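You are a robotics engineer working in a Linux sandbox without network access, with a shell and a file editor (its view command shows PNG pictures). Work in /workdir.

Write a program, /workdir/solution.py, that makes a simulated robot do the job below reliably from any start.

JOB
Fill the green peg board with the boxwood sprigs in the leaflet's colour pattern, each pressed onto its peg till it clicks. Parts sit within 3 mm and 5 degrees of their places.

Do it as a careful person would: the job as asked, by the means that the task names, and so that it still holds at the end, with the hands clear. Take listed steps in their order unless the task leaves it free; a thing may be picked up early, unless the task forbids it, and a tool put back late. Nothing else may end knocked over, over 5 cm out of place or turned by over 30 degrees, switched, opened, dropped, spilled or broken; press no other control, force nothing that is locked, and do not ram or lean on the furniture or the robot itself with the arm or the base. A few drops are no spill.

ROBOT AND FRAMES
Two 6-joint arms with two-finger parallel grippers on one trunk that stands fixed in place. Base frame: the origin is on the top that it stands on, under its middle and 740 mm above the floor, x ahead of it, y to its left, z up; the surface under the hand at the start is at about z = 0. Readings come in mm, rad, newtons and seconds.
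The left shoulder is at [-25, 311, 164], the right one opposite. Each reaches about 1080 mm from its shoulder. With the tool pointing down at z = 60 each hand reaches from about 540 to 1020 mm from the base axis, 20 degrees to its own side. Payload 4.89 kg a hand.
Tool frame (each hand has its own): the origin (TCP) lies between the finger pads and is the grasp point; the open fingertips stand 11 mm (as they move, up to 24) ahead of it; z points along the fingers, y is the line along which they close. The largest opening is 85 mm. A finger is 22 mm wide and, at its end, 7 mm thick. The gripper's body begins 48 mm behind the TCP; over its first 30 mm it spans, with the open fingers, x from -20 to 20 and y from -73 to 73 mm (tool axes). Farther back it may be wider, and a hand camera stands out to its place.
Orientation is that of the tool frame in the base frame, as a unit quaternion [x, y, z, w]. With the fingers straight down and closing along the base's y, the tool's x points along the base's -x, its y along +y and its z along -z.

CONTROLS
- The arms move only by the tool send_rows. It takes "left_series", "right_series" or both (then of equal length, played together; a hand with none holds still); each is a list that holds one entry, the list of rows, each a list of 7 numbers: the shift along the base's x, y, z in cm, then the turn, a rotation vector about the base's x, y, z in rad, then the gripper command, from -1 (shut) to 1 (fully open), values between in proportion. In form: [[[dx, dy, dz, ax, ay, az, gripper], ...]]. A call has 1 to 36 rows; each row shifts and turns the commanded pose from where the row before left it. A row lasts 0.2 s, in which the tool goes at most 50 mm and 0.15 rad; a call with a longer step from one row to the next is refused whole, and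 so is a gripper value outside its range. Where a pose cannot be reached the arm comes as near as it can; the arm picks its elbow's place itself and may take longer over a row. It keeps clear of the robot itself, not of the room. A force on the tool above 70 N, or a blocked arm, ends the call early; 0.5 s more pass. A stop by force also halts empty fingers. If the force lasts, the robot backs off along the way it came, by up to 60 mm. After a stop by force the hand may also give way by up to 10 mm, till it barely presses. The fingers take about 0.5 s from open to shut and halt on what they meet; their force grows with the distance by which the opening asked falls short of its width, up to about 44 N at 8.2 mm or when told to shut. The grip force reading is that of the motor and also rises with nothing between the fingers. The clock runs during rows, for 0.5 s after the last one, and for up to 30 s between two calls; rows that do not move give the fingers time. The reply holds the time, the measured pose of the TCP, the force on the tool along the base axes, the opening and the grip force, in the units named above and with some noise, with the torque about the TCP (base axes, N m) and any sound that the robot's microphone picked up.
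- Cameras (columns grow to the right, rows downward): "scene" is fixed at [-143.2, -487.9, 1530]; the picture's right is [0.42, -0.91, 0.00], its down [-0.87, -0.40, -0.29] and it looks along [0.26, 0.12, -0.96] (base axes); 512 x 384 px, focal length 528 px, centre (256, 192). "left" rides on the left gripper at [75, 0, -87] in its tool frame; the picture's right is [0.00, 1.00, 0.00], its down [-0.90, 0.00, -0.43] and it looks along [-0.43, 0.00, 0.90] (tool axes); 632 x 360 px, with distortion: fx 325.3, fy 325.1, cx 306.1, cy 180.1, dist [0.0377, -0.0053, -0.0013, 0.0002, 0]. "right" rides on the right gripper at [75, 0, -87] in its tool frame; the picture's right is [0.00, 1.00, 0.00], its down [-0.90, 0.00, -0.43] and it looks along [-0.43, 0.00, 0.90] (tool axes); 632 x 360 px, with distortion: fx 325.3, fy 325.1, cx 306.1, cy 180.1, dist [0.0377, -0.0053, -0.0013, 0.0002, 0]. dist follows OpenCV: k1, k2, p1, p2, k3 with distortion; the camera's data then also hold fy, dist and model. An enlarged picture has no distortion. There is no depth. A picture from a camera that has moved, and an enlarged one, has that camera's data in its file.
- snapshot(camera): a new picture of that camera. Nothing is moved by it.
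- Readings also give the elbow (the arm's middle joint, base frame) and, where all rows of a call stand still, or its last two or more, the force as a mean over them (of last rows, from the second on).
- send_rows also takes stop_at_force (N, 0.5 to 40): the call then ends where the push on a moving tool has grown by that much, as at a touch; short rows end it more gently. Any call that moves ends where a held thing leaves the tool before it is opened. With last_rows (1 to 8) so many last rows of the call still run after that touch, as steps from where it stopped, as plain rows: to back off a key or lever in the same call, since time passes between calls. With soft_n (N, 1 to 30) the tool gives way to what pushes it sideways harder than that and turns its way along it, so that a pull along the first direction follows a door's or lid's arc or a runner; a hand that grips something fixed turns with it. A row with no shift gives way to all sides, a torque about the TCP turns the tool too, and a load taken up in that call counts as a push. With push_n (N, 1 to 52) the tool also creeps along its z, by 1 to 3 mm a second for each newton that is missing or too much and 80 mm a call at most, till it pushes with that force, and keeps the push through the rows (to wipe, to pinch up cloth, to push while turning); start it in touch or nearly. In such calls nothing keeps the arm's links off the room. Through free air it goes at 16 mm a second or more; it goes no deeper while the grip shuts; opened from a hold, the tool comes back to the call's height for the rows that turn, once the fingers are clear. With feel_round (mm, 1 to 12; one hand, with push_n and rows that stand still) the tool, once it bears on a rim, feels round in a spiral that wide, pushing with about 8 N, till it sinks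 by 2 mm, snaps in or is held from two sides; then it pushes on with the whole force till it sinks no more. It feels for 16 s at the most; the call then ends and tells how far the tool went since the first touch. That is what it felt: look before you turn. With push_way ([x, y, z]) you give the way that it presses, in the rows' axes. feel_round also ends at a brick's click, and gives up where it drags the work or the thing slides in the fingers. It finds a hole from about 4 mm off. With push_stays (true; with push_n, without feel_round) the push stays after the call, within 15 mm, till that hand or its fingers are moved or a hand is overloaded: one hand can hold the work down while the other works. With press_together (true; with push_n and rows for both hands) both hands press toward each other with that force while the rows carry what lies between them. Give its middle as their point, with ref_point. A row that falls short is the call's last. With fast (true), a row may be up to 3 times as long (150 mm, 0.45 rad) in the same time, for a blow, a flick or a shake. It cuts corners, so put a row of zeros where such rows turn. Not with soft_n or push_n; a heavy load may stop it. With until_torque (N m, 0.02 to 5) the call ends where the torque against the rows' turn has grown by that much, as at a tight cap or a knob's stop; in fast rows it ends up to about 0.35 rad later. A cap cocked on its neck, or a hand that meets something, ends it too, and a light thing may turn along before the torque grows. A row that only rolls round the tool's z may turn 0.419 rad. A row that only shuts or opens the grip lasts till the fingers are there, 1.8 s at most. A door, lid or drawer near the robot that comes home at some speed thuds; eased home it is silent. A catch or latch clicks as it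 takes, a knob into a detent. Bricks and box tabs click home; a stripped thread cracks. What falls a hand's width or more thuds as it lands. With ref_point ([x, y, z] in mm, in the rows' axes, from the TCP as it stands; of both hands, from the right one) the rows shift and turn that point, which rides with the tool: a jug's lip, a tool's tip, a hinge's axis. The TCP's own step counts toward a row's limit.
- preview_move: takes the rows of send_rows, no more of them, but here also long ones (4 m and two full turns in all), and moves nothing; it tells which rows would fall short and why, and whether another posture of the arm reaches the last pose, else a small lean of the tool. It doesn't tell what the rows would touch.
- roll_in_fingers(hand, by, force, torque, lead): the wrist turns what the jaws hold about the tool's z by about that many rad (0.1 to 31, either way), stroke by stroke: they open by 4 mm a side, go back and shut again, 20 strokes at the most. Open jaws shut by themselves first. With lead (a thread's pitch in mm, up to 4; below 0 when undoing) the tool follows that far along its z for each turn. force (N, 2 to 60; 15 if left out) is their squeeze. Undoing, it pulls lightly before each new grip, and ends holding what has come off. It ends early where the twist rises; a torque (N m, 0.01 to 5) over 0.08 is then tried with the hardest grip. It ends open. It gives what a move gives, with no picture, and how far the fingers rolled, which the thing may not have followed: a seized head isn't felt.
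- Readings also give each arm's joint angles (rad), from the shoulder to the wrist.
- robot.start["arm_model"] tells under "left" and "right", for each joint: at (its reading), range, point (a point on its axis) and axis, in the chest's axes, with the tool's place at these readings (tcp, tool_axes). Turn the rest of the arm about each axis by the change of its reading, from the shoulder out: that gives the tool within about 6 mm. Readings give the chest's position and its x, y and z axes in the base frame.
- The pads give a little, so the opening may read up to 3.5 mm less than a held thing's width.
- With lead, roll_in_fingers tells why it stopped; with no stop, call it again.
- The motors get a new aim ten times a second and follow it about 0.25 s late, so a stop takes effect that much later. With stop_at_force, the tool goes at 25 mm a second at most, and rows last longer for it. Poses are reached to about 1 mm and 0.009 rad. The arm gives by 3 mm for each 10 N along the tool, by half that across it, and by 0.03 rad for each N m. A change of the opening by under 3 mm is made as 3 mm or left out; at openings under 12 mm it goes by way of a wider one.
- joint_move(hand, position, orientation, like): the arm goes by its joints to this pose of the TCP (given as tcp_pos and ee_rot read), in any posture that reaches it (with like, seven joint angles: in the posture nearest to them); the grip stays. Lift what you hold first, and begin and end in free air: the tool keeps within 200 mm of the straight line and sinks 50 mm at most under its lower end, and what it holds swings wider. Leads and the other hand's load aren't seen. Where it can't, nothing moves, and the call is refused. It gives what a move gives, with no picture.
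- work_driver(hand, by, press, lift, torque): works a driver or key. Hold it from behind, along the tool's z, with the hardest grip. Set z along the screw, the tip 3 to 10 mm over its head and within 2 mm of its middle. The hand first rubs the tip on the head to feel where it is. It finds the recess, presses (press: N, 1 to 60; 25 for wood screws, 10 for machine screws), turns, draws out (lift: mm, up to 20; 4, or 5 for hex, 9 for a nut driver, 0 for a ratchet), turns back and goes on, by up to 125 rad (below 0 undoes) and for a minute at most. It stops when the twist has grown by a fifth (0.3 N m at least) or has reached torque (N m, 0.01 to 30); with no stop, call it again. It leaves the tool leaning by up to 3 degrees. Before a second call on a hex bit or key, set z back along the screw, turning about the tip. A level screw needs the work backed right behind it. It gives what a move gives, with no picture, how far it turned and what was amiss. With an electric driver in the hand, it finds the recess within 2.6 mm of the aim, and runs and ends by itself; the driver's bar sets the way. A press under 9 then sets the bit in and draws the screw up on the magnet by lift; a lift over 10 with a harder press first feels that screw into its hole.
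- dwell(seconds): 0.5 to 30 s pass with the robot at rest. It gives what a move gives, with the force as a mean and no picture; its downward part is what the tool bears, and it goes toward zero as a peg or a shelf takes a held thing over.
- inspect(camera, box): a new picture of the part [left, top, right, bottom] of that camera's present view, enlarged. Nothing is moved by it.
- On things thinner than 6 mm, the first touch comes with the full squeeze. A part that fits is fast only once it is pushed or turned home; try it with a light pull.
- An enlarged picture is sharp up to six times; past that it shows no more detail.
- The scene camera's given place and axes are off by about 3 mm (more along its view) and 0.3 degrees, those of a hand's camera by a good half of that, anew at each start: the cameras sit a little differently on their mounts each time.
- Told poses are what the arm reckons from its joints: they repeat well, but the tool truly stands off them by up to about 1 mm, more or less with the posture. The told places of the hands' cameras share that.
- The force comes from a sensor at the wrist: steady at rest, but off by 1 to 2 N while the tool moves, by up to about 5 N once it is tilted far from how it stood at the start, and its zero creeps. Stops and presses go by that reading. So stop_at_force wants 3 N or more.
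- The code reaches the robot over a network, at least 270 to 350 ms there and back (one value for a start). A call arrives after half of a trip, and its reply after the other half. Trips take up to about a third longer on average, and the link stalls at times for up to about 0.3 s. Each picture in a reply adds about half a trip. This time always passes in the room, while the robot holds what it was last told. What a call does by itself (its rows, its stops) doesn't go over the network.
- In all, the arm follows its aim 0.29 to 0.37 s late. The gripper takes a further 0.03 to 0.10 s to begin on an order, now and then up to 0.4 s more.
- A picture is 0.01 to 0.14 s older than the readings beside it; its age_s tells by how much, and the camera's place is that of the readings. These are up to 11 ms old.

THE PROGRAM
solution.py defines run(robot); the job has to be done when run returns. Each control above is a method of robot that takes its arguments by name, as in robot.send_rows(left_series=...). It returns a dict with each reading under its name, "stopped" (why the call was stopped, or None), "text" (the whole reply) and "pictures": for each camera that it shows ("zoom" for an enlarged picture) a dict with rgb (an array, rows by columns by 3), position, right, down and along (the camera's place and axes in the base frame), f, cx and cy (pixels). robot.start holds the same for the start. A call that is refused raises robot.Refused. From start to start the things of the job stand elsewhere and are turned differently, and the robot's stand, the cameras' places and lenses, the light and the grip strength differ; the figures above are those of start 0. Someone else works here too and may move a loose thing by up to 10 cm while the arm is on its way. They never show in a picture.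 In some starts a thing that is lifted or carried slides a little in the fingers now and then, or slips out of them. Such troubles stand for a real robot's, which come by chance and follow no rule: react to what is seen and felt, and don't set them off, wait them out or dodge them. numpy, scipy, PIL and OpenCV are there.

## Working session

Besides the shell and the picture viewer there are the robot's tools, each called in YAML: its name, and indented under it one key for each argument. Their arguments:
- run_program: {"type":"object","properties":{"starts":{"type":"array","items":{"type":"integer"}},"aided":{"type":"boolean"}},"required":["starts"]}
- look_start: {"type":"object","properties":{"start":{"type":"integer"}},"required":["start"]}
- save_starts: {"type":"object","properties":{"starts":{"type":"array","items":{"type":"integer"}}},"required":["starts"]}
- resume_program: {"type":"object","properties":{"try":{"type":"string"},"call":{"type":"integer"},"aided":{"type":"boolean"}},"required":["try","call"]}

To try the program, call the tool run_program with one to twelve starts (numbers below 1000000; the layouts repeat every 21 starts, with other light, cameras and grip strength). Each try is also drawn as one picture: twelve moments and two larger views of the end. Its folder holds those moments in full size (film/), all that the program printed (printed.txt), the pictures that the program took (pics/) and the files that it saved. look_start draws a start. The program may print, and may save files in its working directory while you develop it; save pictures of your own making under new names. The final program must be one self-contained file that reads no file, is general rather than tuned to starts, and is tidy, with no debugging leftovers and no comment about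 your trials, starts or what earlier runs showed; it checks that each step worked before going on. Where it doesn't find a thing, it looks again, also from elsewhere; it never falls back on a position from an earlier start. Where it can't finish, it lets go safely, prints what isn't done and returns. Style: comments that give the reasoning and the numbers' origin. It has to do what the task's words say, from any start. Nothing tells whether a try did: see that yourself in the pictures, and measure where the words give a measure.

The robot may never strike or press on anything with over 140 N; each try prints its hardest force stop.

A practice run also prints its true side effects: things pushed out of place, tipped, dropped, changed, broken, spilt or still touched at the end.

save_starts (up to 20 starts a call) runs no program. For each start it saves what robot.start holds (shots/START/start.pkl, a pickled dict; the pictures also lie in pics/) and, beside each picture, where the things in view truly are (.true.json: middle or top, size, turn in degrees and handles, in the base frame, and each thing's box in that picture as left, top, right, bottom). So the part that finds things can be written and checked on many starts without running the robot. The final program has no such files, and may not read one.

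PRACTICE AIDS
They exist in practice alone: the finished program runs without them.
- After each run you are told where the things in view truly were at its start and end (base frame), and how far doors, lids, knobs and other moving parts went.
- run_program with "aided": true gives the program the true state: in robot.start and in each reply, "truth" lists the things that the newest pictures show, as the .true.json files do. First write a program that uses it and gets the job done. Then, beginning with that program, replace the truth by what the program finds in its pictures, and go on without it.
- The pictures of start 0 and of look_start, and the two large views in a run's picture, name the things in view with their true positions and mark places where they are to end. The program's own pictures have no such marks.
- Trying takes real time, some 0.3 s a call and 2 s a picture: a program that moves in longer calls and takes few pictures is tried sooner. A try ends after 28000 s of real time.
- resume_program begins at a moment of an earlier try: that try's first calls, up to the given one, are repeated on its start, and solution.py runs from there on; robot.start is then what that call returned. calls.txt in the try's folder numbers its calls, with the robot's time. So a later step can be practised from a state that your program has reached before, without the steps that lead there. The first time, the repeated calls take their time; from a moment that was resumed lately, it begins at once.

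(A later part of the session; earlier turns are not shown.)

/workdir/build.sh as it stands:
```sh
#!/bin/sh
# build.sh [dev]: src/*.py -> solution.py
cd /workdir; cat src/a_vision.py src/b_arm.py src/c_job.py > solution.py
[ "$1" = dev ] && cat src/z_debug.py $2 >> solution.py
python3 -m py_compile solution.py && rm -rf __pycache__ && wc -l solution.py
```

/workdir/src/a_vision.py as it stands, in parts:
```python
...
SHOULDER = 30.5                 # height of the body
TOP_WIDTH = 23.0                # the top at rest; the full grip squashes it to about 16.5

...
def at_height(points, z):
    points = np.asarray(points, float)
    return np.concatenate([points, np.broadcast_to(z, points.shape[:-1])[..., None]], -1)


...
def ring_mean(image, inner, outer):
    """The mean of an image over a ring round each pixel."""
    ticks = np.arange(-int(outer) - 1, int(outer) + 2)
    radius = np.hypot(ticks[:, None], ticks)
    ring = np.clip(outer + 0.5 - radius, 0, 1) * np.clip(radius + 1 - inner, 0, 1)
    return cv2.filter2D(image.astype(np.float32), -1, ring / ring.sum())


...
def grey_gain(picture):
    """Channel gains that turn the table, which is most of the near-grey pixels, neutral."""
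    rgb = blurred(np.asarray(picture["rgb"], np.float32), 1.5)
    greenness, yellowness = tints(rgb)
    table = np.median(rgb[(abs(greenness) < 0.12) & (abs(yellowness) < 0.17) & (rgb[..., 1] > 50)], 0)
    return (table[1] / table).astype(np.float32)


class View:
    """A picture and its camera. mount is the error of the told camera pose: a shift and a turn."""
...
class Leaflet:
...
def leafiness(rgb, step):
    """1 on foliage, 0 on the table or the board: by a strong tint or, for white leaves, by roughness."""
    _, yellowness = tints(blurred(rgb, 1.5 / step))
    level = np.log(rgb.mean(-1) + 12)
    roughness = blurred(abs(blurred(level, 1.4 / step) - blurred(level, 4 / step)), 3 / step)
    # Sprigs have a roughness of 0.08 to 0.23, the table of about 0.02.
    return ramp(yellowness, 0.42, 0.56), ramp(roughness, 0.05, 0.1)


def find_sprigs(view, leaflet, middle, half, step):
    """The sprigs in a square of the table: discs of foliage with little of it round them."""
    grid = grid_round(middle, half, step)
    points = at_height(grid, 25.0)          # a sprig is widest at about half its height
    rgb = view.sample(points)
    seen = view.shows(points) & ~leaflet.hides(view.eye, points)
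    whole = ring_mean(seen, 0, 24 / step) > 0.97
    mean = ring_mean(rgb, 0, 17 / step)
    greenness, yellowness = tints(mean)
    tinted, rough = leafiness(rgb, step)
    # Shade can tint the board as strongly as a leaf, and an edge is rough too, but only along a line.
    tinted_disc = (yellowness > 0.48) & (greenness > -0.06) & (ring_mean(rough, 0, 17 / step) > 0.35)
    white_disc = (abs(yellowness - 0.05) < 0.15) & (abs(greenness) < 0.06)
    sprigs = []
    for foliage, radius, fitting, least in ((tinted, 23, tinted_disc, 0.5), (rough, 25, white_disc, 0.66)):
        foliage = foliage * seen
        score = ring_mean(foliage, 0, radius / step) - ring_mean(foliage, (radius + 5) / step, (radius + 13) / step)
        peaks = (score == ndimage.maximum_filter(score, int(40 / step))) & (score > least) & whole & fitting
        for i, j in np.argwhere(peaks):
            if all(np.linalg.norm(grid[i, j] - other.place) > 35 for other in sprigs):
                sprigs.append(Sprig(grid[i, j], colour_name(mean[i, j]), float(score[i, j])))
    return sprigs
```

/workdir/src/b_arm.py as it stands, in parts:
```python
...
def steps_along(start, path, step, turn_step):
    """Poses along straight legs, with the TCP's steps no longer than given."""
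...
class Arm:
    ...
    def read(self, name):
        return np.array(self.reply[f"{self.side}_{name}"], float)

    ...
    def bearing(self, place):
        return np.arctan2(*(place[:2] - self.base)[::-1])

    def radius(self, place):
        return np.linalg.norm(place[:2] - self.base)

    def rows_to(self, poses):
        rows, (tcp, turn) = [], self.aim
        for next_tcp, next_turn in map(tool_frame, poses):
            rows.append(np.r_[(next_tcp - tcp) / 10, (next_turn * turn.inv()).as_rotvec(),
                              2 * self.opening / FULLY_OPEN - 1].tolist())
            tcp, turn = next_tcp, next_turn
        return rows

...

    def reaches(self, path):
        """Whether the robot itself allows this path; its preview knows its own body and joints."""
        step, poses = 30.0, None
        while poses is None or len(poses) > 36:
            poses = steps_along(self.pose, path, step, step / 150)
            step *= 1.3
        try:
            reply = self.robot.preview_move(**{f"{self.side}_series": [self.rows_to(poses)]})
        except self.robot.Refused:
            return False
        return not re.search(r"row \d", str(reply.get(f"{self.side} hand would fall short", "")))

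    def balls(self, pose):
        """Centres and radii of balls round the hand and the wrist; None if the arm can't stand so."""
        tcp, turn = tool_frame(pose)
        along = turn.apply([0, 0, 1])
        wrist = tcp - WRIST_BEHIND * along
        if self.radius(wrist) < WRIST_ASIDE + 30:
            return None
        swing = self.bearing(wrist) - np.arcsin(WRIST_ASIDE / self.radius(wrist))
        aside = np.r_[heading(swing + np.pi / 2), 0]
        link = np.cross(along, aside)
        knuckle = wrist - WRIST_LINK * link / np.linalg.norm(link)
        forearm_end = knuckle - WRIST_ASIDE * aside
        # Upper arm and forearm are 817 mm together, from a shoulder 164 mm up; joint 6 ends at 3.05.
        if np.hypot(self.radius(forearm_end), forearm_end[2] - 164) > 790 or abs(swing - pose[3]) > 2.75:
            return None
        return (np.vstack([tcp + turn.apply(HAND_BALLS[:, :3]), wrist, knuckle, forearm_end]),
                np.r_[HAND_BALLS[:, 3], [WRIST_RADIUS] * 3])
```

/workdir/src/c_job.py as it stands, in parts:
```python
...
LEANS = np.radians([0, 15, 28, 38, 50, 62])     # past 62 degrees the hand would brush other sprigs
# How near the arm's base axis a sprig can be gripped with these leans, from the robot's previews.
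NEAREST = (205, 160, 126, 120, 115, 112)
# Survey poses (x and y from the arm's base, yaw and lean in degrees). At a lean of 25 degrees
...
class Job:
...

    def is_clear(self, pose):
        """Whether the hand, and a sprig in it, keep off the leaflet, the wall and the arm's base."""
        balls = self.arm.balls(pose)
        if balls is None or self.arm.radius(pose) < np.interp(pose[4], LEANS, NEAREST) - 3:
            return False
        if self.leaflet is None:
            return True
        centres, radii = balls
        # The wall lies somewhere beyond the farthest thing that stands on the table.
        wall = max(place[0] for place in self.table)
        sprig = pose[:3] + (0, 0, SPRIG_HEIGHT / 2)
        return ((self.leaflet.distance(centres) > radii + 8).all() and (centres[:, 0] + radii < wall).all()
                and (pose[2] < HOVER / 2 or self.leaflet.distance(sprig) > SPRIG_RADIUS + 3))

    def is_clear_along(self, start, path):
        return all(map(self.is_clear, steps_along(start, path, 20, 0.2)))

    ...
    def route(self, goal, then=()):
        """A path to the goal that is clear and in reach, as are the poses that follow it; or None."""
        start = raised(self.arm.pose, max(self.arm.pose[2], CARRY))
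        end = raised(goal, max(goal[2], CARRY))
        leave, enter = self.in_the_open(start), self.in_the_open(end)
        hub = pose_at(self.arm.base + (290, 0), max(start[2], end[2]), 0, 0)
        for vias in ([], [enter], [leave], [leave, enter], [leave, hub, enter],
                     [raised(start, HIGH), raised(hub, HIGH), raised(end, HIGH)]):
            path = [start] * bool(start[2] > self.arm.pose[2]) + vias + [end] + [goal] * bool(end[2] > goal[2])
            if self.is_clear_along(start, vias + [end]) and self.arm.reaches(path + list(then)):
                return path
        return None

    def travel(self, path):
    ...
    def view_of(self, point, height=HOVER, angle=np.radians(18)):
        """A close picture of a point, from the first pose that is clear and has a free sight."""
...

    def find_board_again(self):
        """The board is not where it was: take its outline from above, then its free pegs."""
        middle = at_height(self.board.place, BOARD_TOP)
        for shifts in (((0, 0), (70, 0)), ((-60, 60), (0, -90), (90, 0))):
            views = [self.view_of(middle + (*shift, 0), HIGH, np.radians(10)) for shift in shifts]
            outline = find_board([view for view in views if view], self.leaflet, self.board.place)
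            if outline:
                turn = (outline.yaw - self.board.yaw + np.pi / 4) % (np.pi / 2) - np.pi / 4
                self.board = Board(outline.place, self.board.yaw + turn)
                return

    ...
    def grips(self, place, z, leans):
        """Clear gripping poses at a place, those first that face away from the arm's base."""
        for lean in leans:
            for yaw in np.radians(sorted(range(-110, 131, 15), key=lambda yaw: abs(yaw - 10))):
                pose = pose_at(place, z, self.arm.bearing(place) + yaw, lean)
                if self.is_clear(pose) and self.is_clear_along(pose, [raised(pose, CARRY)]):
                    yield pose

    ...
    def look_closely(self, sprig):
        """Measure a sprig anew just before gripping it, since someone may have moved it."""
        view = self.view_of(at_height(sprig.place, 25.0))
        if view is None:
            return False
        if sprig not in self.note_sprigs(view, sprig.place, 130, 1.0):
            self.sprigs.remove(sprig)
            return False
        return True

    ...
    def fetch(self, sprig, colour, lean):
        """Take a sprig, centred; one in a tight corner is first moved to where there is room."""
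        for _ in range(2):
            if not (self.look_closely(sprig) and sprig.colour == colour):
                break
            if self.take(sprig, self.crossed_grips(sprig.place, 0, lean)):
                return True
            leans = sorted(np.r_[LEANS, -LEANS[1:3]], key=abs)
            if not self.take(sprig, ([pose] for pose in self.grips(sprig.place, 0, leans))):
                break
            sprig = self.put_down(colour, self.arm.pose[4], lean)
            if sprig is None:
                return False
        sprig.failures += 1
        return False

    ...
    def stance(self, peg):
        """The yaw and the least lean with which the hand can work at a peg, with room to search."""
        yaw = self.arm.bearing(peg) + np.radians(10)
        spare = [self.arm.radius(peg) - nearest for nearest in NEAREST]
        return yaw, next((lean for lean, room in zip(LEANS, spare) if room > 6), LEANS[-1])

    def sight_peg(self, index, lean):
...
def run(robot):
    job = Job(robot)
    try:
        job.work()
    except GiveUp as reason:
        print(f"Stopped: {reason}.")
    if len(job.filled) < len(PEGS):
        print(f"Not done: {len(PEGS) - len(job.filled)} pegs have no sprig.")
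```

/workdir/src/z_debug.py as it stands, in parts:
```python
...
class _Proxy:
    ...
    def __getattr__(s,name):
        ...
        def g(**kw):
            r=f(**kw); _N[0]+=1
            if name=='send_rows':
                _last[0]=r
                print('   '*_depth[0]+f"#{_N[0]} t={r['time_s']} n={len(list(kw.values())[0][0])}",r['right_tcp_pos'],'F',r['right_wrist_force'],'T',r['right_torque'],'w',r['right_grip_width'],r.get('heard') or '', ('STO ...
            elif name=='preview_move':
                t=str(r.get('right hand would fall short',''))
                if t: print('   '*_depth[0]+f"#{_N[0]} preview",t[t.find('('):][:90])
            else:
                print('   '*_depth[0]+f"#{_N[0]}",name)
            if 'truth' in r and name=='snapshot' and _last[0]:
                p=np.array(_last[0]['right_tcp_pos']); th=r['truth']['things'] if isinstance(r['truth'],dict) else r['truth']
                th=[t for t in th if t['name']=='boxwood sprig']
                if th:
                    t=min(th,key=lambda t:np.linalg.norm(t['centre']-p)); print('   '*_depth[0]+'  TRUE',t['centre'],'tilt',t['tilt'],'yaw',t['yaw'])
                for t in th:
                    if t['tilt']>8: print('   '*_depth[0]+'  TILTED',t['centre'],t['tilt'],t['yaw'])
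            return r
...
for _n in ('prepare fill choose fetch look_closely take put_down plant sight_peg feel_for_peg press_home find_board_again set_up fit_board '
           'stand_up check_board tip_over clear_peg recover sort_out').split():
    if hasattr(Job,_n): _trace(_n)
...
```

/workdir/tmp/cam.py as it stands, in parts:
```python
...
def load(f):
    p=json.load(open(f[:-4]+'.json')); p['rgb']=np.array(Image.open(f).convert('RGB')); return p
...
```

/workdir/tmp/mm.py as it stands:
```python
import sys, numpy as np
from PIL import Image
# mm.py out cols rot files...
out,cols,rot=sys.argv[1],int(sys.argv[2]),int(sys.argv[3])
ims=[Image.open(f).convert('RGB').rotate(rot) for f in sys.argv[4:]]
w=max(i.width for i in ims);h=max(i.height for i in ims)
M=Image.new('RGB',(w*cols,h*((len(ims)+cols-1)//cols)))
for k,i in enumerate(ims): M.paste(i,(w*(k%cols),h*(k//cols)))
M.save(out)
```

```bash
cd /workdir; d=$(ls -d runs/* | tail -1); echo $d; wc -l $d/printed.txt; head -90 $d/printed.txt | cut -c1-260
```

```text
runs/017_start2
1143 runs/017_start2/printed.txt
> prepare
   #1 t=4.7 n=19 [207.7, -918.7, 296.3] F [0.3, -0.5, 0.4] T [0.08, 0.03, 0.0] w 85.1  
   #2 t=6.5 n=4 [207.7, -918.1, 401.8] F [-0.3, -0.2, -0.2] T [0.02, -0.07, -0.02] w 85.1  
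   #4 t=10.6 n=14 [333.1, -419.2, 404.0] F [-0.5, -0.3, -1.1] T [0.01, 0.0, -0.05] w 85.1  
   #5 snapshot
     TRUE [390.0, -262.0, 23.0] tilt 0 yaw 11.0
   #7 t=14.0 n=8 [326.3, -399.6, 344.2] F [-0.3, -0.4, 0.6] T [0.09, -0.02, 0.03] w 85.1  
   #8 snapshot
     TRUE [390.0, -262.0, 23.0] tilt 0 yaw 11.0
   #10 t=17.7 n=9 [388.0, -708.8, 402.9] F [-0.1, 0.0, 0.8] T [0.01, 0.02, -0.02] w 85.1  
   #11 snapshot
     TRUE [344.0, -710.0, 23.0] tilt 0 yaw 144.0
   #13 t=22.1 n=13 [69.7, -693.7, 404.2] F [-1.6, -2.3, -1.1] T [0.32, -0.23, -0.17] w 85.1  
   #14 snapshot
     TRUE [169.0, -749.0, 23.0] tilt 0 yaw 84.0
   #16 t=30.2 n=31 [110.9, -144.6, 404.8] F [1.3, 1.7, 0.5] T [-0.16, 0.2, -0.04] w 85.1  
   #17 snapshot
     TRUE [278.0, -234.0, 23.0] tilt 0 yaw -89.0
   #19 t=33.3 n=7 [231.1, 52.8, 403.7] F [0.3, 0.3, -0.3] T [-0.03, 0.07, 0.02] w 85.1  
   #20 snapshot
     TRUE [374.0, -3.0, 23.0] tilt 0 yaw 172.0
   #22 t=37.1 n=10 [388.5, 10.2, 403.2] F [-0.2, 0.1, 0.4] T [-0.03, -0.02, 0.0] w 85.1  
   #23 snapshot
     TRUE [374.0, -3.0, 23.0] tilt 0 yaw 172.0
   > set_up [View, View, View, View, View, View]
      #25 t=43.7 n=23 [338.9, -443.8, 192.3] F [-0.4, -0.1, -0.5] T [0.04, -0.05, -0.01] w 85.1  
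      #26 snapshot
        TRUE [344.0, -630.0, 23.0] tilt 0 yaw 23.0
      #28 t=47.1 n=8 [339.2, -443.9, 142.4] F [0.1, -0.6, -0.2] T [0.1, 0.01, 0.01] w 85.1  
      #29 snapshot
        TRUE [344.0, -630.0, 23.0] tilt 0 yaw 23.0
      #31 t=51.0 n=10 [339.1, -443.6, 193.0] F [-0.3, -0.5, -1.0] T [0.07, -0.05, -0.01] w 85.1  
      #32 snapshot
        TRUE [344.0, -630.0, 23.0] tilt 0 yaw 23.0
      #34 t=54.6 n=9 [339.0, -443.7, 143.6] F [-0.2, -0.8, -0.2] T [0.12, -0.04, 0.0] w 85.1  
      #35 t=56.0 n=2 [339.0, -445.3, 141.8] F [0.0, -0.8, 0.3] T [0.11, 0.0, 0.0] w 85.1  
      #36 snapshot
        TRUE [344.0, -630.0, 23.0] tilt 0 yaw 23.0
      #38 t=60.0 n=11 [339.1, -445.4, 141.6] F [-0.6, -0.5, -0.2] T [0.08, -0.09, 0.01] w 85.1  
      #39 snapshot
        TRUE [344.0, -630.0, 23.0] tilt 0 yaw 23.0
      > fit_board Board(place=array([ 324. , -443.5]), yaw=np.float64(0.0)) [View, View, View, View, View] 10
      < fit_board Board(place=array([ 324.18, -443.75]), yaw=np.float64(-0.00091031334086585)) 
   < set_up True 
< prepare None Board(place=array([ 324.18, -443.75]), yaw=np.float64(-0.00091031334086585)) Leaflet(place=array([ 495.61, -304.76]), yaw=np.float64(-0.12558542920357119)) mount [-0.52 -0.28  2.84] [-0.11 -0.   -0.01] ggggywygyygywygggg n=20 [yellow[ 136. -524.
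> fill 12
   > choose white 0.00
   < choose white[372.  -2.] s=0.90 f=0 
   > fetch white[372.  -2.] s=0.90 f=0 white 0.00
      > look_closely white[372.  -2.] s=0.90 f=0
         #41 t=67.5 n=12 [377.2, 5.0, 141.1] F [-0.3, -1.5, -0.2] T [0.21, -0.05, -0.02] w 85.1  
         #42 snapshot
           TRUE [374.0, -3.0, 23.0] tilt 0 yaw 172.0
      < look_closely True white[371.  -7.] s=0.90 f=0
      > take white[371.  -7.] s=0.90 f=0 generator
         #44 t=72.4 n=15 [370.8, -7.0, 78.5] F [-0.7, -0.5, -0.2] T [0.07, -0.12, 0.0] w 47.9  
         #45 t=74.6 n=6 [370.9, -7.1, 56.2] F [-0.5, -1.0, -0.2] T [0.15, -0.06, 0.0] w 47.9  
         #46 t=76.9 n=2 [371.0, -7.0, 56.6] F [-0.6, -0.6, 0.4] T [0.11, -0.08, 0.0] w 17.2  
         #47 t=78.6 n=2 [371.0, -7.0, 56.6] F [-0.3, -1.0, -0.2] T [0.14, -0.05, 0.0] w 38.3  
         #48 t=82.3 n=14 [370.5, -7.2, 56.0] F [-0.2, -0.9, -0.7] T [0.13, -0.03, -0.01] w 38.3  
         #49 t=83.9 n=2 [370.5, -7.2, 56.3] F [-0.2, -0.7, 0.4] T [0.11, -0.07, 0.01] w 15.8  
      < take True [-0.12  0.   -0.2 ] pose [371.   -7.    0.    1.1   0. ]
   < fetch True 
   > plant 12 0.00
      > sight_peg 12 0.00
         #51 t=89.5 n=21 [314.9, -440.4, 140.9] F [-0.6, -1.1, -0.5] T [0.14, -0.08, -0.02] w 15.8  
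         #52 snapshot
           TRUE [318.0, -441.0, 108.0] tilt 0 yaw 113.0
      < sight_peg [ 277.3  -443.98] dev [ 0.32 -0.27]
      #54 t=92.6 n=6 [277.7, -443.6, 96.8] F [-0.5, -0.3, -0.6] T [0.04, -0.07, 0.01] w 15.8  
      > feel_for_peg [ 277.3  -443.98] 0.06 0.00
         #55 t=95.0 n=7 [277.6, -443.8, 87.0] F [-0.5, -0.9, -0.5] T [0.14, -0.06, 0.01] w 15.8  
         #56 t=97.7 n=9 [277.3, -443.8, 83.5] F [-3.2, 1.9, 14.3] T [0.28, 0.16, 0.0] w 15.8  
         #57 t=100.1 n=7 [279.7, -443.9, 86.9] F [-0.8, -1.2, -0.2] T [0.18, -0.11, -0.02] w 15.8  
         #58 t=103.0 n=9 [279.9, -444.0, 83.5] F [-3.1, 1.7, 14.7] T [0.23, 0.12, 0.01] w 15.8  
         #59 t=105.2 n=6 [279.0, -441.8, 87.3] F [-0.5, -1.1, -0.5] T [0.17, -0.08, -0.01] w 15.8  
         #60 t=108.0 n=9 [278.4, -442.0, 83.3] F [-3.2, 1.4, 14.7] T [0.32, 0.16, -0.01] w 15.8  
         #61 t=110.2 n=6 [276.4, -441.5, 86.7] F [-0.3, -1.8, -0.3] T [0.26, -0.04, 0.0] w 15.8  
         #62 t=113.0 n=9 [275.7, -441.5, 83.5] F [-3.7, 1.1, 14.8] T [0.36, 0.12, -0.01] w 15.8  
         #63 t=115.2 n=6 [275.4, -443.4, 87.1] F [-0.4, -0.4, -0.9] T [0.07, -0.03, -0.02] w 15.8  
         #64 t=118.0 n=9 [274.5, -444.5, 78.4] F [-0.6, -1.4, -0.2] T [0.2, -0.08, 0.0] w 21.4  
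      < feel_for_peg [ 274.05 -444.34   22.5     0.06    0.  ] 
      > press_home [ 274.05 -444.34   22.5     0.06    0.  ]
         #65 t=120.2 n=6 [274.4, -444.2, 72.4] F [-4.4, 1.4, 8.7] T [0.17, -0.08, 0.03] w 22.1 snap 
         #66 t=121.6 n=2 [274.5, -444.2, 72.4] F [-1.2, -0.8, 0.3] T [0.12, -0.12, 0.01] w 22.1  
      < press_home True 
      #67 t=123.2 n=2 [274.5, -444.4, 73.6] F [-0.7, -0.9, -0.2] T [0.13, -0.11, 0.01] w 37.6  
      #68 t=124.8 n=3 [274.5, -444.2, 140.8] F [0.1, -1.2, -0.7] T [0.18, 0.02, -0.03] w 37.6  
   < plant True 
< fill None 
```

```bash
cd /workdir; cat > tmp/sum.py <<'E'
import sys,re,glob
# sum.py run-dirs... : one line per fill
for d in sys.argv[1:]:
    print('==',d); line=''; 
    for l in open(d+'/printed.txt'):
        t=l.strip()
        if t.startswith('< prepare'): print(re.sub(r'array|np.float64|place=|\s+',' ',t)[:260])
        elif t.startswith('> fill'): line=t[2:]+':'
        elif t.startswith('< look_closely'): line+=' L'+re.sub(r'\s+',' ',t[15:]).replace('True ','').split(' s=')[0]
        elif t.startswith('< take'): line+=' T'+(re.sub(r'\s+',' ',t[11:]).split(' pose')[0] if 'True' in t else 'fail')
        elif t.startswith('> put_down'): line+=' PUT'
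        elif t.startswith('> plant'): line+=' lean'+t.split()[-1]
        elif t.startswith('< sight_peg'): line+=' dev'+re.sub(r'\s+',' ',t.split('dev')[-1])
        elif t.startswith('> feel_for_peg'): p0=[float(x) for x in re.findall(r'-?[\d.]+',t)[:2]]; n=0
        elif t.startswith('< feel_for_peg'):
            p=re.findall(r'-?[\d.]+',t); line+=f' probes{n//2}'+(f'({float(p[0])-p0[0]:.1f},{float(p[1])-p0[1]:.1f})' if p else 'FAIL')
        elif t.startswith('< press_home'): line+=' home'+t[13:14]
        elif t.startswith('> ') and t.split()[1] in ('find_board_again','stand_up','check_board','tip_over','recover','sort_out'): line+=' '+t.split()[1].upper()
        elif t.startswith('< fill'): print(line); line=''
        elif t.startswith('#'):
            n=globals().get('n',0)+1
            if 'snap ' in t+' ' : line+=' snap@'+re.search(r'F \[.*?, .*?, (.*?)\]',t)[1]
            if 'STOP' in t: line+=' STOP'+t.split()[0]+':'+t.split('STOP')[1][:34]
            m=re.search(r' w [\d.]+ (\w.*?)(STOP|$)',t)
            if m and 'snap' not in m[1] and not m[1].startswith('STOP'): line+=' HEARD '+m[1]
        elif t.startswith('TILTED'): line+=' '+t.replace(' ','')
        elif t.startswith(('REAL','Not done','Stopped','Traceback','Note')) or 'Error' in t: print(line,t); line=''
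E
python3 tmp/sum.py runs/017_start2 | cut -c1-330; grep -n "134\.\|136\." runs/017_start2/printed.txt | head -8 | cut -c1-900
```

```text
== runs/017_start2
< prepare None Board(  ([ 324.18, -443.75]), yaw= (-0.00091031334086585)) Leaflet(  ([ 495.61, -304.76]), yaw= (-0.12558542920357119)) mount [-0.52 -0.28 2.84] [-0.11 -0. -0.01] ggggywygyygywygggg n=20 [yellow[ 136. -524.] s=0.97 f=0, green[ 170. -746.] s=0.79
fill 12: Lwhite[371. -7.] T [-0.12 0. -0.2 ] lean0.00 dev [ 0.32 -0.27] probes5(-3.2,-0.4) snap@8.7 homeT
fill 5: Lwhite[ 386. -264.] T [ 0.25 -0. -0.2 ] lean0.00 dev [-0.99 -0.06] probes1(-0.0,-0.4) snap@5.1 homeT
fill 11: Lyellow[ 431. -713.] T [-0.15 0. -0.3 ] lean0.00 dev [-0.3 0.13] probes1(-0.7,-1.3) snap@14.1 homeT
fill 13: Lyellow[ 439. -787.] T [ 0.4 -0. 0.5] lean0.00 dev [-0.04 1.56] probes1(0.6,0.3) snap@7.9 homeT
fill 8: Lyellow[ 264. -706.] T [ 0.16 -0. 0.5 ] lean0.00 dev [0.16 0.64] probes1(0.4,1.0) snap@9.8 homeT
fill 9: Lyellow[ 279. -791.] T [0.23 0. 0.2 ] lean0.00 dev [0.7 1.33] probes7(0.3,-0.6) snap@7.7 homeT
fill 4: Lyellow[ 599. -598.] Tfail T [0.24 0. 1. ] PUT STOP#197: stopped in row 17 (right hand): t Lyellow[ 576. -618.] T [ 0.07 -0. 0.5 ] lean0.00 dev [0.93 0.02] probes7(1.4,-2.5) snap@7.3 homeT
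fill 6: Lyellow[ 135. -520.] Tfail Tfail Lyellow[ 135. -520.] Tfail Tfail Lyellow[ 135. -520.] Tfail Tfail Lyellow[ 135. -520.] Tfail Tfail
fill 15: Lgreen[ 446. -630.] T [-0.67 -0. 0.52] lean0.26 dev [ 1.45 -0.61] probes1(-0.1,-1.2) snap@12.5 homeT
fill 16: Lgreen[ 347. -105.] T [-0.14 -0. -0.58] lean0.26 dev [ 1.31 -0.58] probes1(0.0,0.3) snap@14.7 homeT
fill 14: Lgreen[ 342. -627.] T [ 0. -0. -0.14] lean0.26 dev [ 0. -0.] probes1(-0.1,0.5) snap@7.8 homeT
fill 17: Lgreen[544. -34.] T [ 0.16 -0. 0.01] lean0.26 dev [-0. -0.] probes1(-0.2,0.4) snap@15.2 homeT
fill 7: Lgreen[ 276. -235.] T [ 0.27 -0. 0.7 ] lean0.00 dev [ 0.74 -1.44] probes1(0.3,0.1) snap@5.7 homeT
fill 10: Lgreen[ 343. -706.] T [-0.11 -0. 1.4 ] lean0.00 dev [-0.13 0.67] probes1(-0.4,0.1) snap@8.9 homeT
fill 1: Lgreen[ 235. -627.] T [ 0.23 -0. 1.2 ] lean0.00 dev [ 0.02 -0.75] probes1(0.1,-0.6) snap@5.4 homeT
fill 2: Lgreen[ 169. -745.] T [ 0.18 -0. 0.6 ] lean0.00 dev [-0.47 0.01] probes1(-0.6,-0.4) snap@10.9 homeT
fill 0: Lgreen[467. 54.] T [ 0.43 -0. 1.3 ] lean0.00 dev [ 0.34 -0.04] probes1(-0.8,-0.1) snap@9.4 homeT
fill 3: Lgreen[ 663. -756.] Tfail T [-0.15 -0. 0.73] PUT STOP#776: stopped in row 17 (right hand): t Lgreen[ 597. -679.] T [ 0.02 -0. 0.4 ] lean0.00 dev [-0. -0.] probes1(0.1,0.7) snap@14.9 homeT
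 Not done: 1 pegs have no sprig.
 REAL 678 cpu 14
45:< prepare None Board(place=array([ 324.18, -443.75]), yaw=np.float64(-0.00091031334086585)) Leaflet(place=array([ 495.61, -304.76]), yaw=np.float64(-0.12558542920357119)) mount [-0.52 -0.28  2.84] [-0.11 -0.   -0.01] ggggywygyygywygggg n=20 [yellow[ 136. -524.] s=0.97 f=0, green[ 170. -746.] s=0.79 f=0, green[ 236. -630.] s=0.78 f=0, yellow[ 266. -702.] s=0.93 f=0, green[ 274. -232.] s=0.83 f=0, yellow[ 280. -784.] s=0.92 f=0, green[ 342. -708.] s=0.81 f=0, green[ 342. -630.] s=0.85 f=0, green[ 346. -102.] s=0.75 f=0, yellow[ 436. -788.] s=0.96 f=0, white[372.  -2.] s=0.90 f=0, yellow[ 430. -714.] s=0.97 f=0, green[ 444. -634.] s=0.89 f=0, yellow[ 596. -602.] s=0.98 f=0, green[ 658. -754.] s=0.88 f=0, white[ 380. -260.] s=0.85 f=0, green[542. -32.] s=0.82 f=0, white[322. 208.] s=0.76 f=0, white[398. 208.] s=0.80 f=0, green[466.  56.] s=0.83 f=0]
102:         #74 t=134.7 n=6 [386.3, -263.5, 56.2] F [-0.7, -1.1, -0.5] T [0.15, -0.09, 0.01] w 47.9  
103:         #75 t=136.3 n=2 [386.3, -263.5, 56.5] F [-0.5, -0.9, 0.5] T [0.12, -0.08, 0.01] w 16.5  
359:   < choose yellow[ 136. -524.] s=0.97 f=0 
360:   > fetch yellow[ 136. -524.] s=0.97 f=0 yellow 0.00
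361:      > look_closely yellow[ 136. -524.] s=0.97 f=0
364:           TRUE [134.0, -523.0, 23.0] tilt 0 yaw -16.0
449:           TRUE [134.0, -523.0, 23.0] tilt 0 yaw -16.0
```

View /workdir/runs/017_start2/film.png

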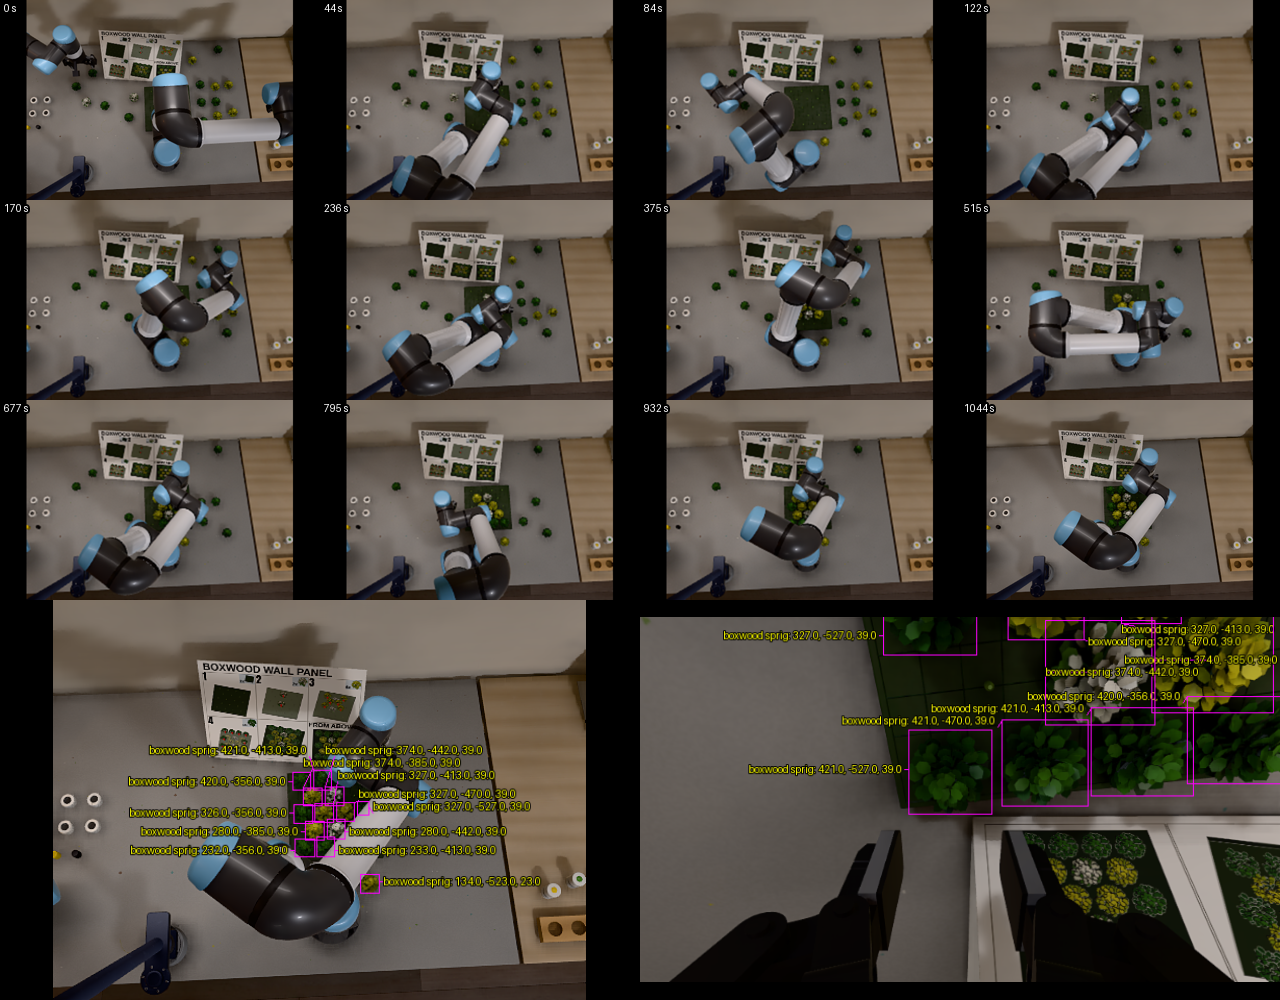

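```bash
cd /workdir; sed -n 360,384p runs/017_start2/printed.txt | cut -c1-170; mkdir -p data/r17; cp runs/017_start2/pics/* runs/017_start2/printed.txt data/r17/; ls data/r17 | head -40 | tr '\n' ' '; python3 tmp/mm.py tmp/a.png 2 180 $(ls data/r17/*_right.png | sed -n '7,8p;14,17p')
```

```text
   > fetch yellow[ 136. -524.] s=0.97 f=0 yellow 0.00
      > look_closely yellow[ 136. -524.] s=0.97 f=0
         #234 t=451.6 n=11 [159.0, -554.5, 143.8] F [-0.6, -1.0, -1.5] T [0.17, -0.07, -0.07] w 85.1  
         #235 snapshot
           TRUE [134.0, -523.0, 23.0] tilt 0 yaw -16.0
      < look_closely True yellow[ 135. -520.] s=0.92 f=0
      > take yellow[ 135. -520.] s=0.92 f=0 generator
      < take False 
      > take yellow[ 135. -520.] s=0.92 f=0 generator
         #236 preview (row 2: the arm would meet the robot's body; short by 13.0 mm and 0.105 rad; no clear post
         #237 preview (row 11: the arm would meet the robot's body; short by 13.0 mm and 0.0 rad; no clear postu
         #238 preview (row 10: the arm would meet the robot's body; short by 15.0 mm and 0.035 rad; no clear pos
         #239 preview (row 12: the arm would meet the robot's body; short by 13.0 mm and 0.0 rad; no clear postu
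         #240 preview (row 23: the arm would meet the robot's body; short by 12.0 mm and 0.0 rad; no clear postu
         #241 preview (row 29: the arm would meet the robot's body; short by 22.0 mm and 0.0 rad; no clear postu
         #242 preview (row 1: the arm would meet the robot's body; short by 6.0 mm and 0.035 rad; no clear postu
         #243 preview (row 11: the arm would meet the robot's body; short by 13.0 mm and 0.0 rad; no clear postu
         #244 preview (row 10: the arm would meet the robot's body; short by 14.0 mm and 0.017 rad; no clear pos
         #245 preview (row 12: the arm would meet the robot's body; short by 13.0 mm and 0.0 rad; no clear postu
         #246 preview (row 24: the arm would meet the robot's body; short by 12.0 mm and 0.0 rad; no clear postu
         #247 preview (row 29: the arm would meet the robot's body; short by 39.0 mm and 0.0 rad; no clear postu
         #248 preview (row 1: the arm would meet the robot's body; short by 4.0 mm and 0.052 rad; no clear postu
         #249 preview (row 11: the arm would meet the robot's body; short by 12.0 mm and 0.0 rad; no clear postu
         #250 preview (row 11: the arm would meet the robot's body; short by 15.0 mm and 0.052 rad; no clear pos
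         #251 preview (row 13: the arm would meet the robot's body; short by 12.0 mm and 0.0 rad; no clear postu
000_left.json 000_left.png 000_right.json 000_right.png 000_scene.json 000_scene.png 006_right.json 006_right.png 010_right.json 010_right.png 013_right.json 013_right.png 017_right.json 017_right.png 021_right.json 021_right.png 024_right.json 024_right.png 028_right.json 028_right.png 032_right.json 032_right.png 035_right.json 035_right.png 039_right.json 039_right.png 044_right.json 044_right.png 047_right.json 047_right.png 051_right.json 051_right.png 065_right.json 065_right.png 089_right.json 089_right.png 102_right.json 102_right.png 115_right.json 115_right.png 
```

View /workdir/tmp/a.png

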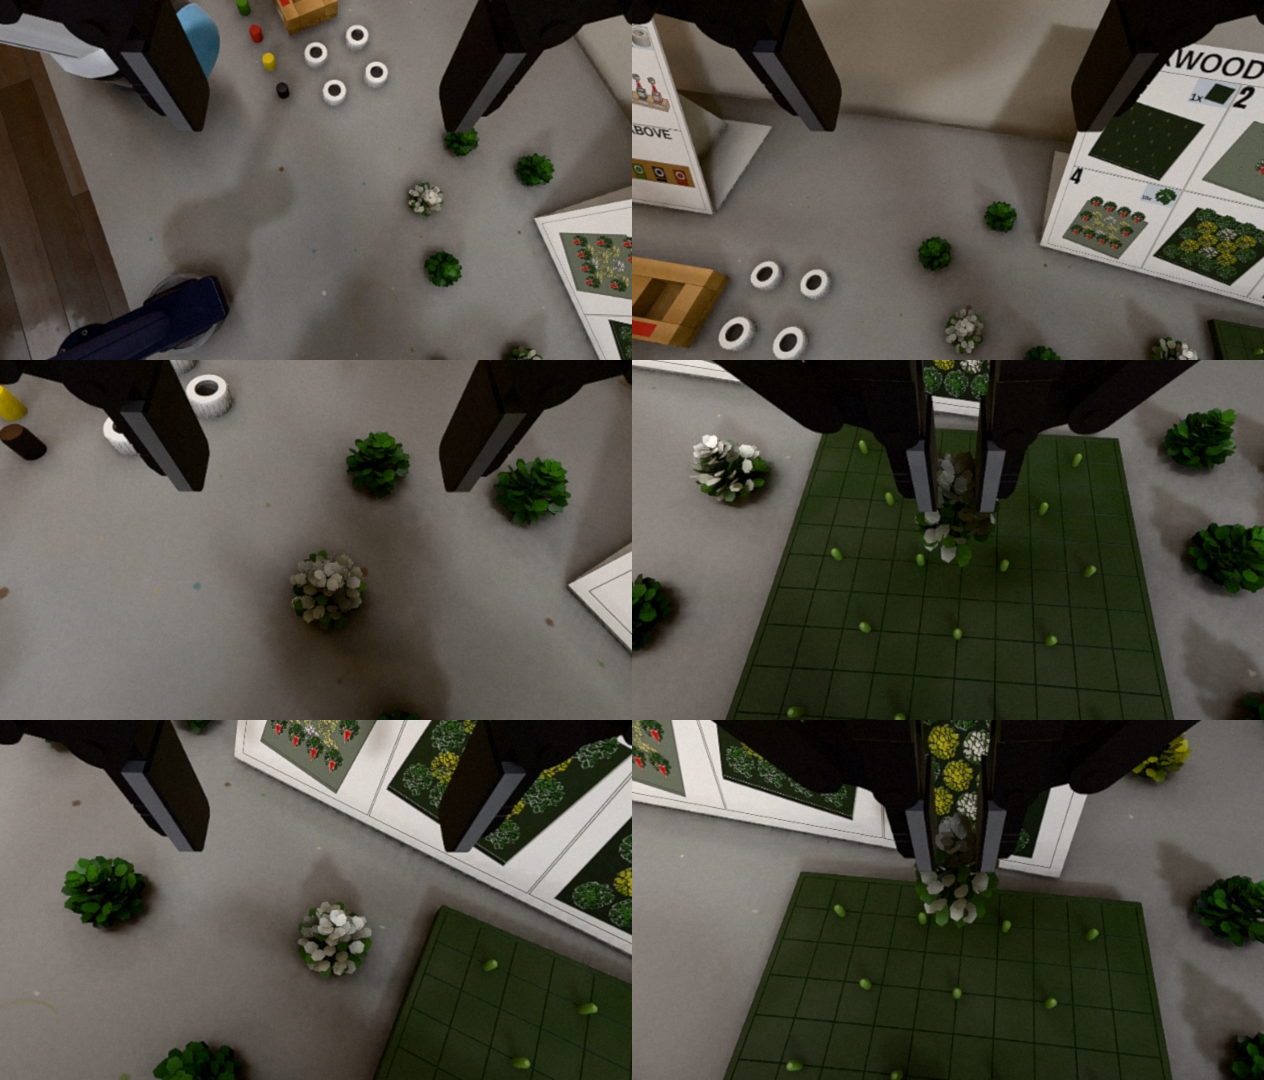

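```bash
cd /workdir; python3 - <<'E'
s=open('src/a_vision.py').read()
s=s.replace("points = at_height(grid, 25.0)          # a sprig is widest at about half its height","points = at_height(grid, OUTLINE_HEIGHT)")
s=s.replace("TOP_WIDTH = 23.0 ","OUTLINE_HEIGHT = 17.0           # where it is widest, so where its outline from above lies\nTOP_WIDTH = 23.0 ")
s=s.replace('''    white_disc = (abs(yellowness - 0.05) < 0.15) & (abs(greenness) < 0.06)
''','''    # A white ring or cap with a dark hole is as rough as white foliage, which is lightest at its top.
    solid = ring_mean(rgb[..., 1], 0, 7 / step) > 0.8 * ring_mean(rgb[..., 1], 10 / step, 17 / step)
    white_disc = (abs(yellowness - 0.07) < 0.17) & (abs(greenness) < 0.08) & solid
''')
open('src/a_vision.py','w').write(s)
E
cat > tmp/t8.py <<'E'
import sys,glob,pickle,time; sys.path[:0]=['tmp','src']
from cam import load
import a_vision as A
from a_vision import *
np.set_printoptions(suppress=True,precision=1,linewidth=170)
DB=pickle.load(open('data/truth.pkl','rb'))
T=np.array([t['centre'][:2] for t in DB[2] if t['name']=='boxwood sprig'])
fs=sorted(glob.glob('data/r17/*_right.png'),key=lambda f:int(f.split('/')[-1].split('_')[0]))
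g=grey_gain(load(fs[1])); L=Leaflet(np.array([495.6,-304.8]),-0.1256)
vs=[View(load(f),g,np.r_[-0.52,-0.28,2.84,np.radians([-0.11,0,-0.01])]) for f in fs[1:]]
for h in (25,20,16,12):
    A.OUTLINE_HEIGHT=h; E={}
    for k,v in enumerate(vs):
        c=v.eye[:2]+v.axes[2,:2]/-v.axes[2,2]*v.eye[2]*0.7
        for p in (find_sprigs(v,L,c,130,1.) if k>6 else find_sprigs(v,L,(360,-340),600,2.)):
            d=np.linalg.norm(T-p.place,axis=1)
            if d.min()<15:
                u=T[d.argmin()]-v.eye[:2]; ang=np.degrees(np.arctan2(np.linalg.norm(u),v.eye[2]-20)); u/=np.linalg.norm(u); e=p.place-T[d.argmin()]
                E.setdefault((p.colour,int(ang>25),k>6),[]).append([e@u,e[0]*u[1]-e[1]*u[0],p.score])
            elif k<7 and h==16: print('extra',p)
    print(h)
    for c in sorted(E): print('  ',c,len(E[c]),np.mean(E[c],0)[:2],np.std(E[c],0)[:2],np.min(E[c],0)[2].round(2))
E
python3 tmp/t8.py
```

```text
25
   ('green', 0, False) 9 [-2.9 -0.7] [2.2 0.9] 0.72
   ('green', 0, True) 24 [-2.  -1.2] [1.6 1. ] 0.66
   ('green', 1, False) 12 [-4.3 -0.8] [2.6 1.7] 0.55
   ('green', 1, True) 18 [-5.6 -0.4] [1.7 1.3] 0.52
   ('white', 0, False) 1 [-2. -1.] [0. 0.] 0.9
   ('white', 0, True) 2 [-4.3  0.1] [0.1 0. ] 0.9
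   ('yellow', 0, False) 4 [-1.9  0.4] [1.9 2.4] 0.89
   ('yellow', 0, True) 10 [-2.8 -1.3] [0.8 1.5] 0.8
   ('yellow', 1, False) 8 [-7.2 -1.1] [3.3 0.9] 0.85
   ('yellow', 1, True) 2 [-6.6 -1.7] [0.9 0.1] 0.91
20
   ('green', 0, False) 9 [-1.2 -0.6] [1.8 0.9] 0.73
   ('green', 0, True) 24 [-0.7 -1.3] [1.3 1.1] 0.67
   ('green', 1, False) 12 [-0.2 -0.7] [3.5 1.1] 0.55
   ('green', 1, True) 18 [-3.1 -0.4] [3.3 1.1] 0.51
   ('white', 0, False) 1 [ 0. -1.] [0. 0.] 0.91
   ('white', 0, True) 2 [-2.8 -0.3] [0.6 0.3] 0.9
   ('yellow', 0, False) 4 [-0.5 -0.1] [1.8 1.6] 0.9
   ('yellow', 0, True) 10 [-1.9 -1.4] [0.7 1.3] 0.79
   ('yellow', 1, False) 8 [-2.9 -1.1] [2.9 1.2] 0.83
   ('yellow', 1, True) 2 [-3.2 -1.9] [1.1 0.1] 0.92
16
   ('green', 0, False) 9 [ 0.3 -0.4] [1.5 1. ] 0.74
   ('green', 0, True) 24 [ 0.2 -1.4] [1.3 1. ] 0.68
   ('green', 1, False) 12 [ 3.2 -0.8] [4.3 1.6] 0.56
   ('green', 1, True) 15 [ 0.6 -0.6] [1.3 1.5] 0.53
   ('white', 0, False) 2 [-1.  -0.9] [1.  0.1] 0.85
   ('white', 0, True) 2 [-1.6 -0. ] [0.3 0.3] 0.9
   ('yellow', 0, False) 4 [ 1.3 -0.4] [1.8 2.2] 0.91
   ('yellow', 0, True) 10 [-1.2 -1.7] [1.4 1.7] 0.79
   ('yellow', 1, False) 8 [ 0.9 -1.4] [2.6 0.9] 0.83
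   ('yellow', 1, True) 2 [-0.5 -1.8] [0.6 0.1] 0.91
12
   ('green', 0, False) 9 [ 1.9 -0.8] [1.7 1. ] 0.75
   ('green', 0, True) 24 [ 1.2 -1.2] [1.5 0.9] 0.67
   ('green', 1, False) 11 [ 4.8 -1.1] [3.3 1.3] 0.7
   ('green', 1, True) 16 [ 3.7 -0.6] [1.9 1.5] 0.53
   ('white', 0, False) 1 [ 0. -1.] [0. 0.] 0.9
   ('white', 0, True) 2 [ 0.2 -0.1] [0.8 0.2] 0.9
   ('yellow', 0, False) 4 [3.  0.2] [1.2 1.9] 0.92
   ('yellow', 0, True) 10 [-0.4 -2.2] [2.2 1.8] 0.78
   ('yellow', 1, False) 8 [ 3.6 -0.8] [2.8 0.9] 0.82
   ('yellow', 1, True) 2 [ 2.2 -1.8] [0.2 0.1] 0.9
```

```bash
cd /workdir; python3 - <<'E'
s=open('src/a_vision.py').read()
s=s.replace("OUTLINE_HEIGHT = 17.0","OUTLINE_HEIGHT = 16.0")
s=s.replace("ring_mean(foliage, (radius + 5) / step, (radius + 13) / step)","ring_mean(foliage, (radius + GAP) / step, (radius + GAP + 9) / step)")
s=s.replace("((tinted, 23, tinted_disc, 0.5), (rough, 25, white_disc, 0.66))","((tinted, RT, tinted_disc, 0.5), (rough, RW, white_disc, 0.6))")
s+="\nGAP,RT,RW=5,23,25\n"
open('tmp/av.py','w').write(s)
t=open('tmp/t8.py').read().replace('a_vision','av').replace("for h in (25,20,16,12):\n    A.OUTLINE_HEIGHT=h; E={}","for h in ((5,23,25),(1,24,26),(1,26,28),(2,25,24)):\n    A.GAP,A.RT,A.RW=h; E={}").replace("elif k<7 and h==16","elif k<7").replace("for c in sorted(E): print","for c in sorted(E):\n      if c[1]==0 and c[2] or c[1] and not c[2]: print")
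open('tmp/t8b.py','w').write(t)
E
python3 tmp/t8b.py
```

```text
(5, 23, 25)
   ('green', 0, True) 24 [ 0.1 -1.3] [1.3 1. ] 0.67
   ('green', 1, False) 12 [ 3.  -0.8] [4.3 1.5] 0.56
   ('white', 0, True) 2 [-1.6 -0. ] [0.3 0.3] 0.91
   ('yellow', 0, True) 10 [-1.2 -1.6] [1.3 1.6] 0.78
   ('yellow', 1, False) 8 [ 0.9 -1.4] [2.6 0.9] 0.84
(1, 24, 26)
   ('green', 0, True) 24 [ 0.4 -1.1] [1.4 1. ] 0.63
   ('green', 1, False) 11 [ 2.1 -0.8] [2.9 1.4] 0.6
   ('white', 0, True) 1 [-0.3  0.7] [0. 0.] 0.86
   ('yellow', 0, True) 10 [-1.  -1.8] [1.  1.6] 0.74
   ('yellow', 1, False) 8 [ 1.  -1.1] [2.7 1. ] 0.68
(1, 26, 28)
   ('green', 0, True) 24 [ 0.  -0.3] [1.7 1.6] 0.54
   ('green', 1, False) 11 [ 1.7 -0.6] [2.6 1.4] 0.58
   ('white', 0, True) 2 [-1.1 -0.1] [0.2 0.5] 0.81
   ('yellow', 0, True) 10 [-0.6 -1.7] [1.4 1.5] 0.63
   ('yellow', 1, False) 8 [ 0.5 -1.2] [3.1 1.3] 0.73
(2, 25, 24)
   ('green', 0, True) 24 [ 0.2 -0.9] [1.5 1.3] 0.58
   ('green', 1, False) 11 [ 1.9 -0.5] [2.6 1.4] 0.61
   ('white', 0, True) 1 [-0.3  0.7] [0. 0.] 0.8
   ('white', 1, False) 1 [-8.2  0.4] [0. 0.] 0.67
   ('yellow', 0, True) 10 [-0.8 -1.7] [1.2 1.7] 0.68
   ('yellow', 1, False) 8 [ 0.5 -1.2] [3.1 1.3] 0.76
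```

```bash
cd /workdir; python3 - <<'E'
s=open('src/a_vision.py').read()
s=s.replace("OUTLINE_HEIGHT = 17.0","OUTLINE_HEIGHT = 16.0")
open('src/a_vision.py','w').write(s)
s=open('src/b_arm.py').read()
a=s.index("    def reaches(self, path):"); b=s.index("    def balls(self, pose):")
s=s[:a]+'''    def snag(self, path):
        """The first pose on a path that the robot would not reach, or None. Its preview knows the
        joints and its own body, but not the room."""
        step, poses = 30.0, None
        while poses is None or len(poses) > 36:
            poses = steps_along(self.pose, path, step, step / 150)
            step *= 1.3
        try:
            reply = self.robot.preview_move(**{f"{self.side}_series": [self.rows_to(poses)]})
        except self.robot.Refused:
            return poses[0]
        row = re.search(r"row (\\d+)", str(reply.get(f"{self.side} hand would fall short")))
        return poses[int(row[1]) - 1] if row else None

'''+s[b:]
open('src/b_arm.py','w').write(s)
s=open('src/c_job.py').read()
s=s.replace('''            if self.is_clear_along(start, vias + [end]) and self.arm.reaches(path + list(then)):
                return path
        return None
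''','''            if self.is_clear_along(start, vias + [end]):
                snag = self.arm.snag(path + list(then))
                if snag is None:
                    return path
                if np.linalg.norm(snag[:2] - goal[:2]) < 1:
                    break               # the trouble is at the goal itself, whatever the way there
        return None
''')
s=s.replace('''        if balls is None or self.arm.radius(pose) < np.interp(pose[4], LEANS, NEAREST) - 3:
            return False
''','''        if balls is None or self.room_to_base(pose, pose[4]) < 0:
            return False
''')
s=s.replace('''    def is_clear(self, pose):''','''    def room_to_base(self, place, lean):
        return self.arm.radius(place) - np.interp(lean, LEANS, NEAREST)

    def leans_for(self, place):
        """The leans that leave some room to the arm's base, the least first."""
        return [lean for lean in LEANS[:-1] if self.room_to_base(place, lean) > 8] + [LEANS[-1]]

    def is_clear(self, pose):''')
s=s.replace("NEAREST = (205, 160, 126, 120, 115, 112)","NEAREST = (205, 162, 128, 120, 115, 111)")
s=s.replace('''            for yaw in np.radians(sorted(range(-110, 131, 15), key=lambda yaw: abs(yaw - 10))):
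''','''            # Near the base there is room only for a hand that points at it.
            spread = 120 if self.arm.radius(place) > 232 else 15
            for yaw in np.radians(10 + np.array(sorted(range(-spread, spread + 1, 15), key=abs))):
''')
s=s.replace('''            leans = sorted(np.r_[LEANS, -LEANS[1:3]], key=abs)
''','''            leans = sorted(self.leans_for(sprig.place) + list(-LEANS[1:3]), key=abs)
''')
s=s.replace('''        yaw = self.arm.bearing(peg) + np.radians(10)
        spare = [self.arm.radius(peg) - nearest for nearest in NEAREST]
        return yaw, next((lean for lean, room in zip(LEANS, spare) if room > 6), LEANS[-1])
''','''        return self.arm.bearing(peg) + np.radians(10), self.leans_for(peg)[0]
''')
s=s.replace("view = self.view_of(at_height(sprig.place, 25.0))","view = self.view_of(at_height(sprig.place, OUTLINE_HEIGHT))")
open('src/c_job.py','w').write(s)
s=open('src/z_debug.py').read()
a=s.index("            if 'truth' in r and name=="); b=s.index("            return r\n        return g")
s=s[:a]+'''            if 'truth' in r and name in ('snapshot','send_rows') and _last[0]:
                p=np.array(_last[0]['right_tcp_pos']); th=r['truth']['things'] if isinstance(r['truth'],dict) else r['truth']
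                th=[t for t in th if t['name']=='boxwood sprig']
                if th:
                    t=min(th,key=lambda t:np.linalg.norm(t['centre']-p)); print('   '*_depth[0]+'  TRUE',t['centre'],'tilt',t['tilt'],'yaw',t['yaw'])
                for t in th:
                    if t['tilt']>65 and name=='snapshot': print('   '*_depth[0]+'  TILTED',t['centre'],t['tilt'],t['yaw'])
'''+s[b:]
open('src/z_debug.py','w').write(s)
E
./build.sh dev
```

```text
1058 solution.py
```

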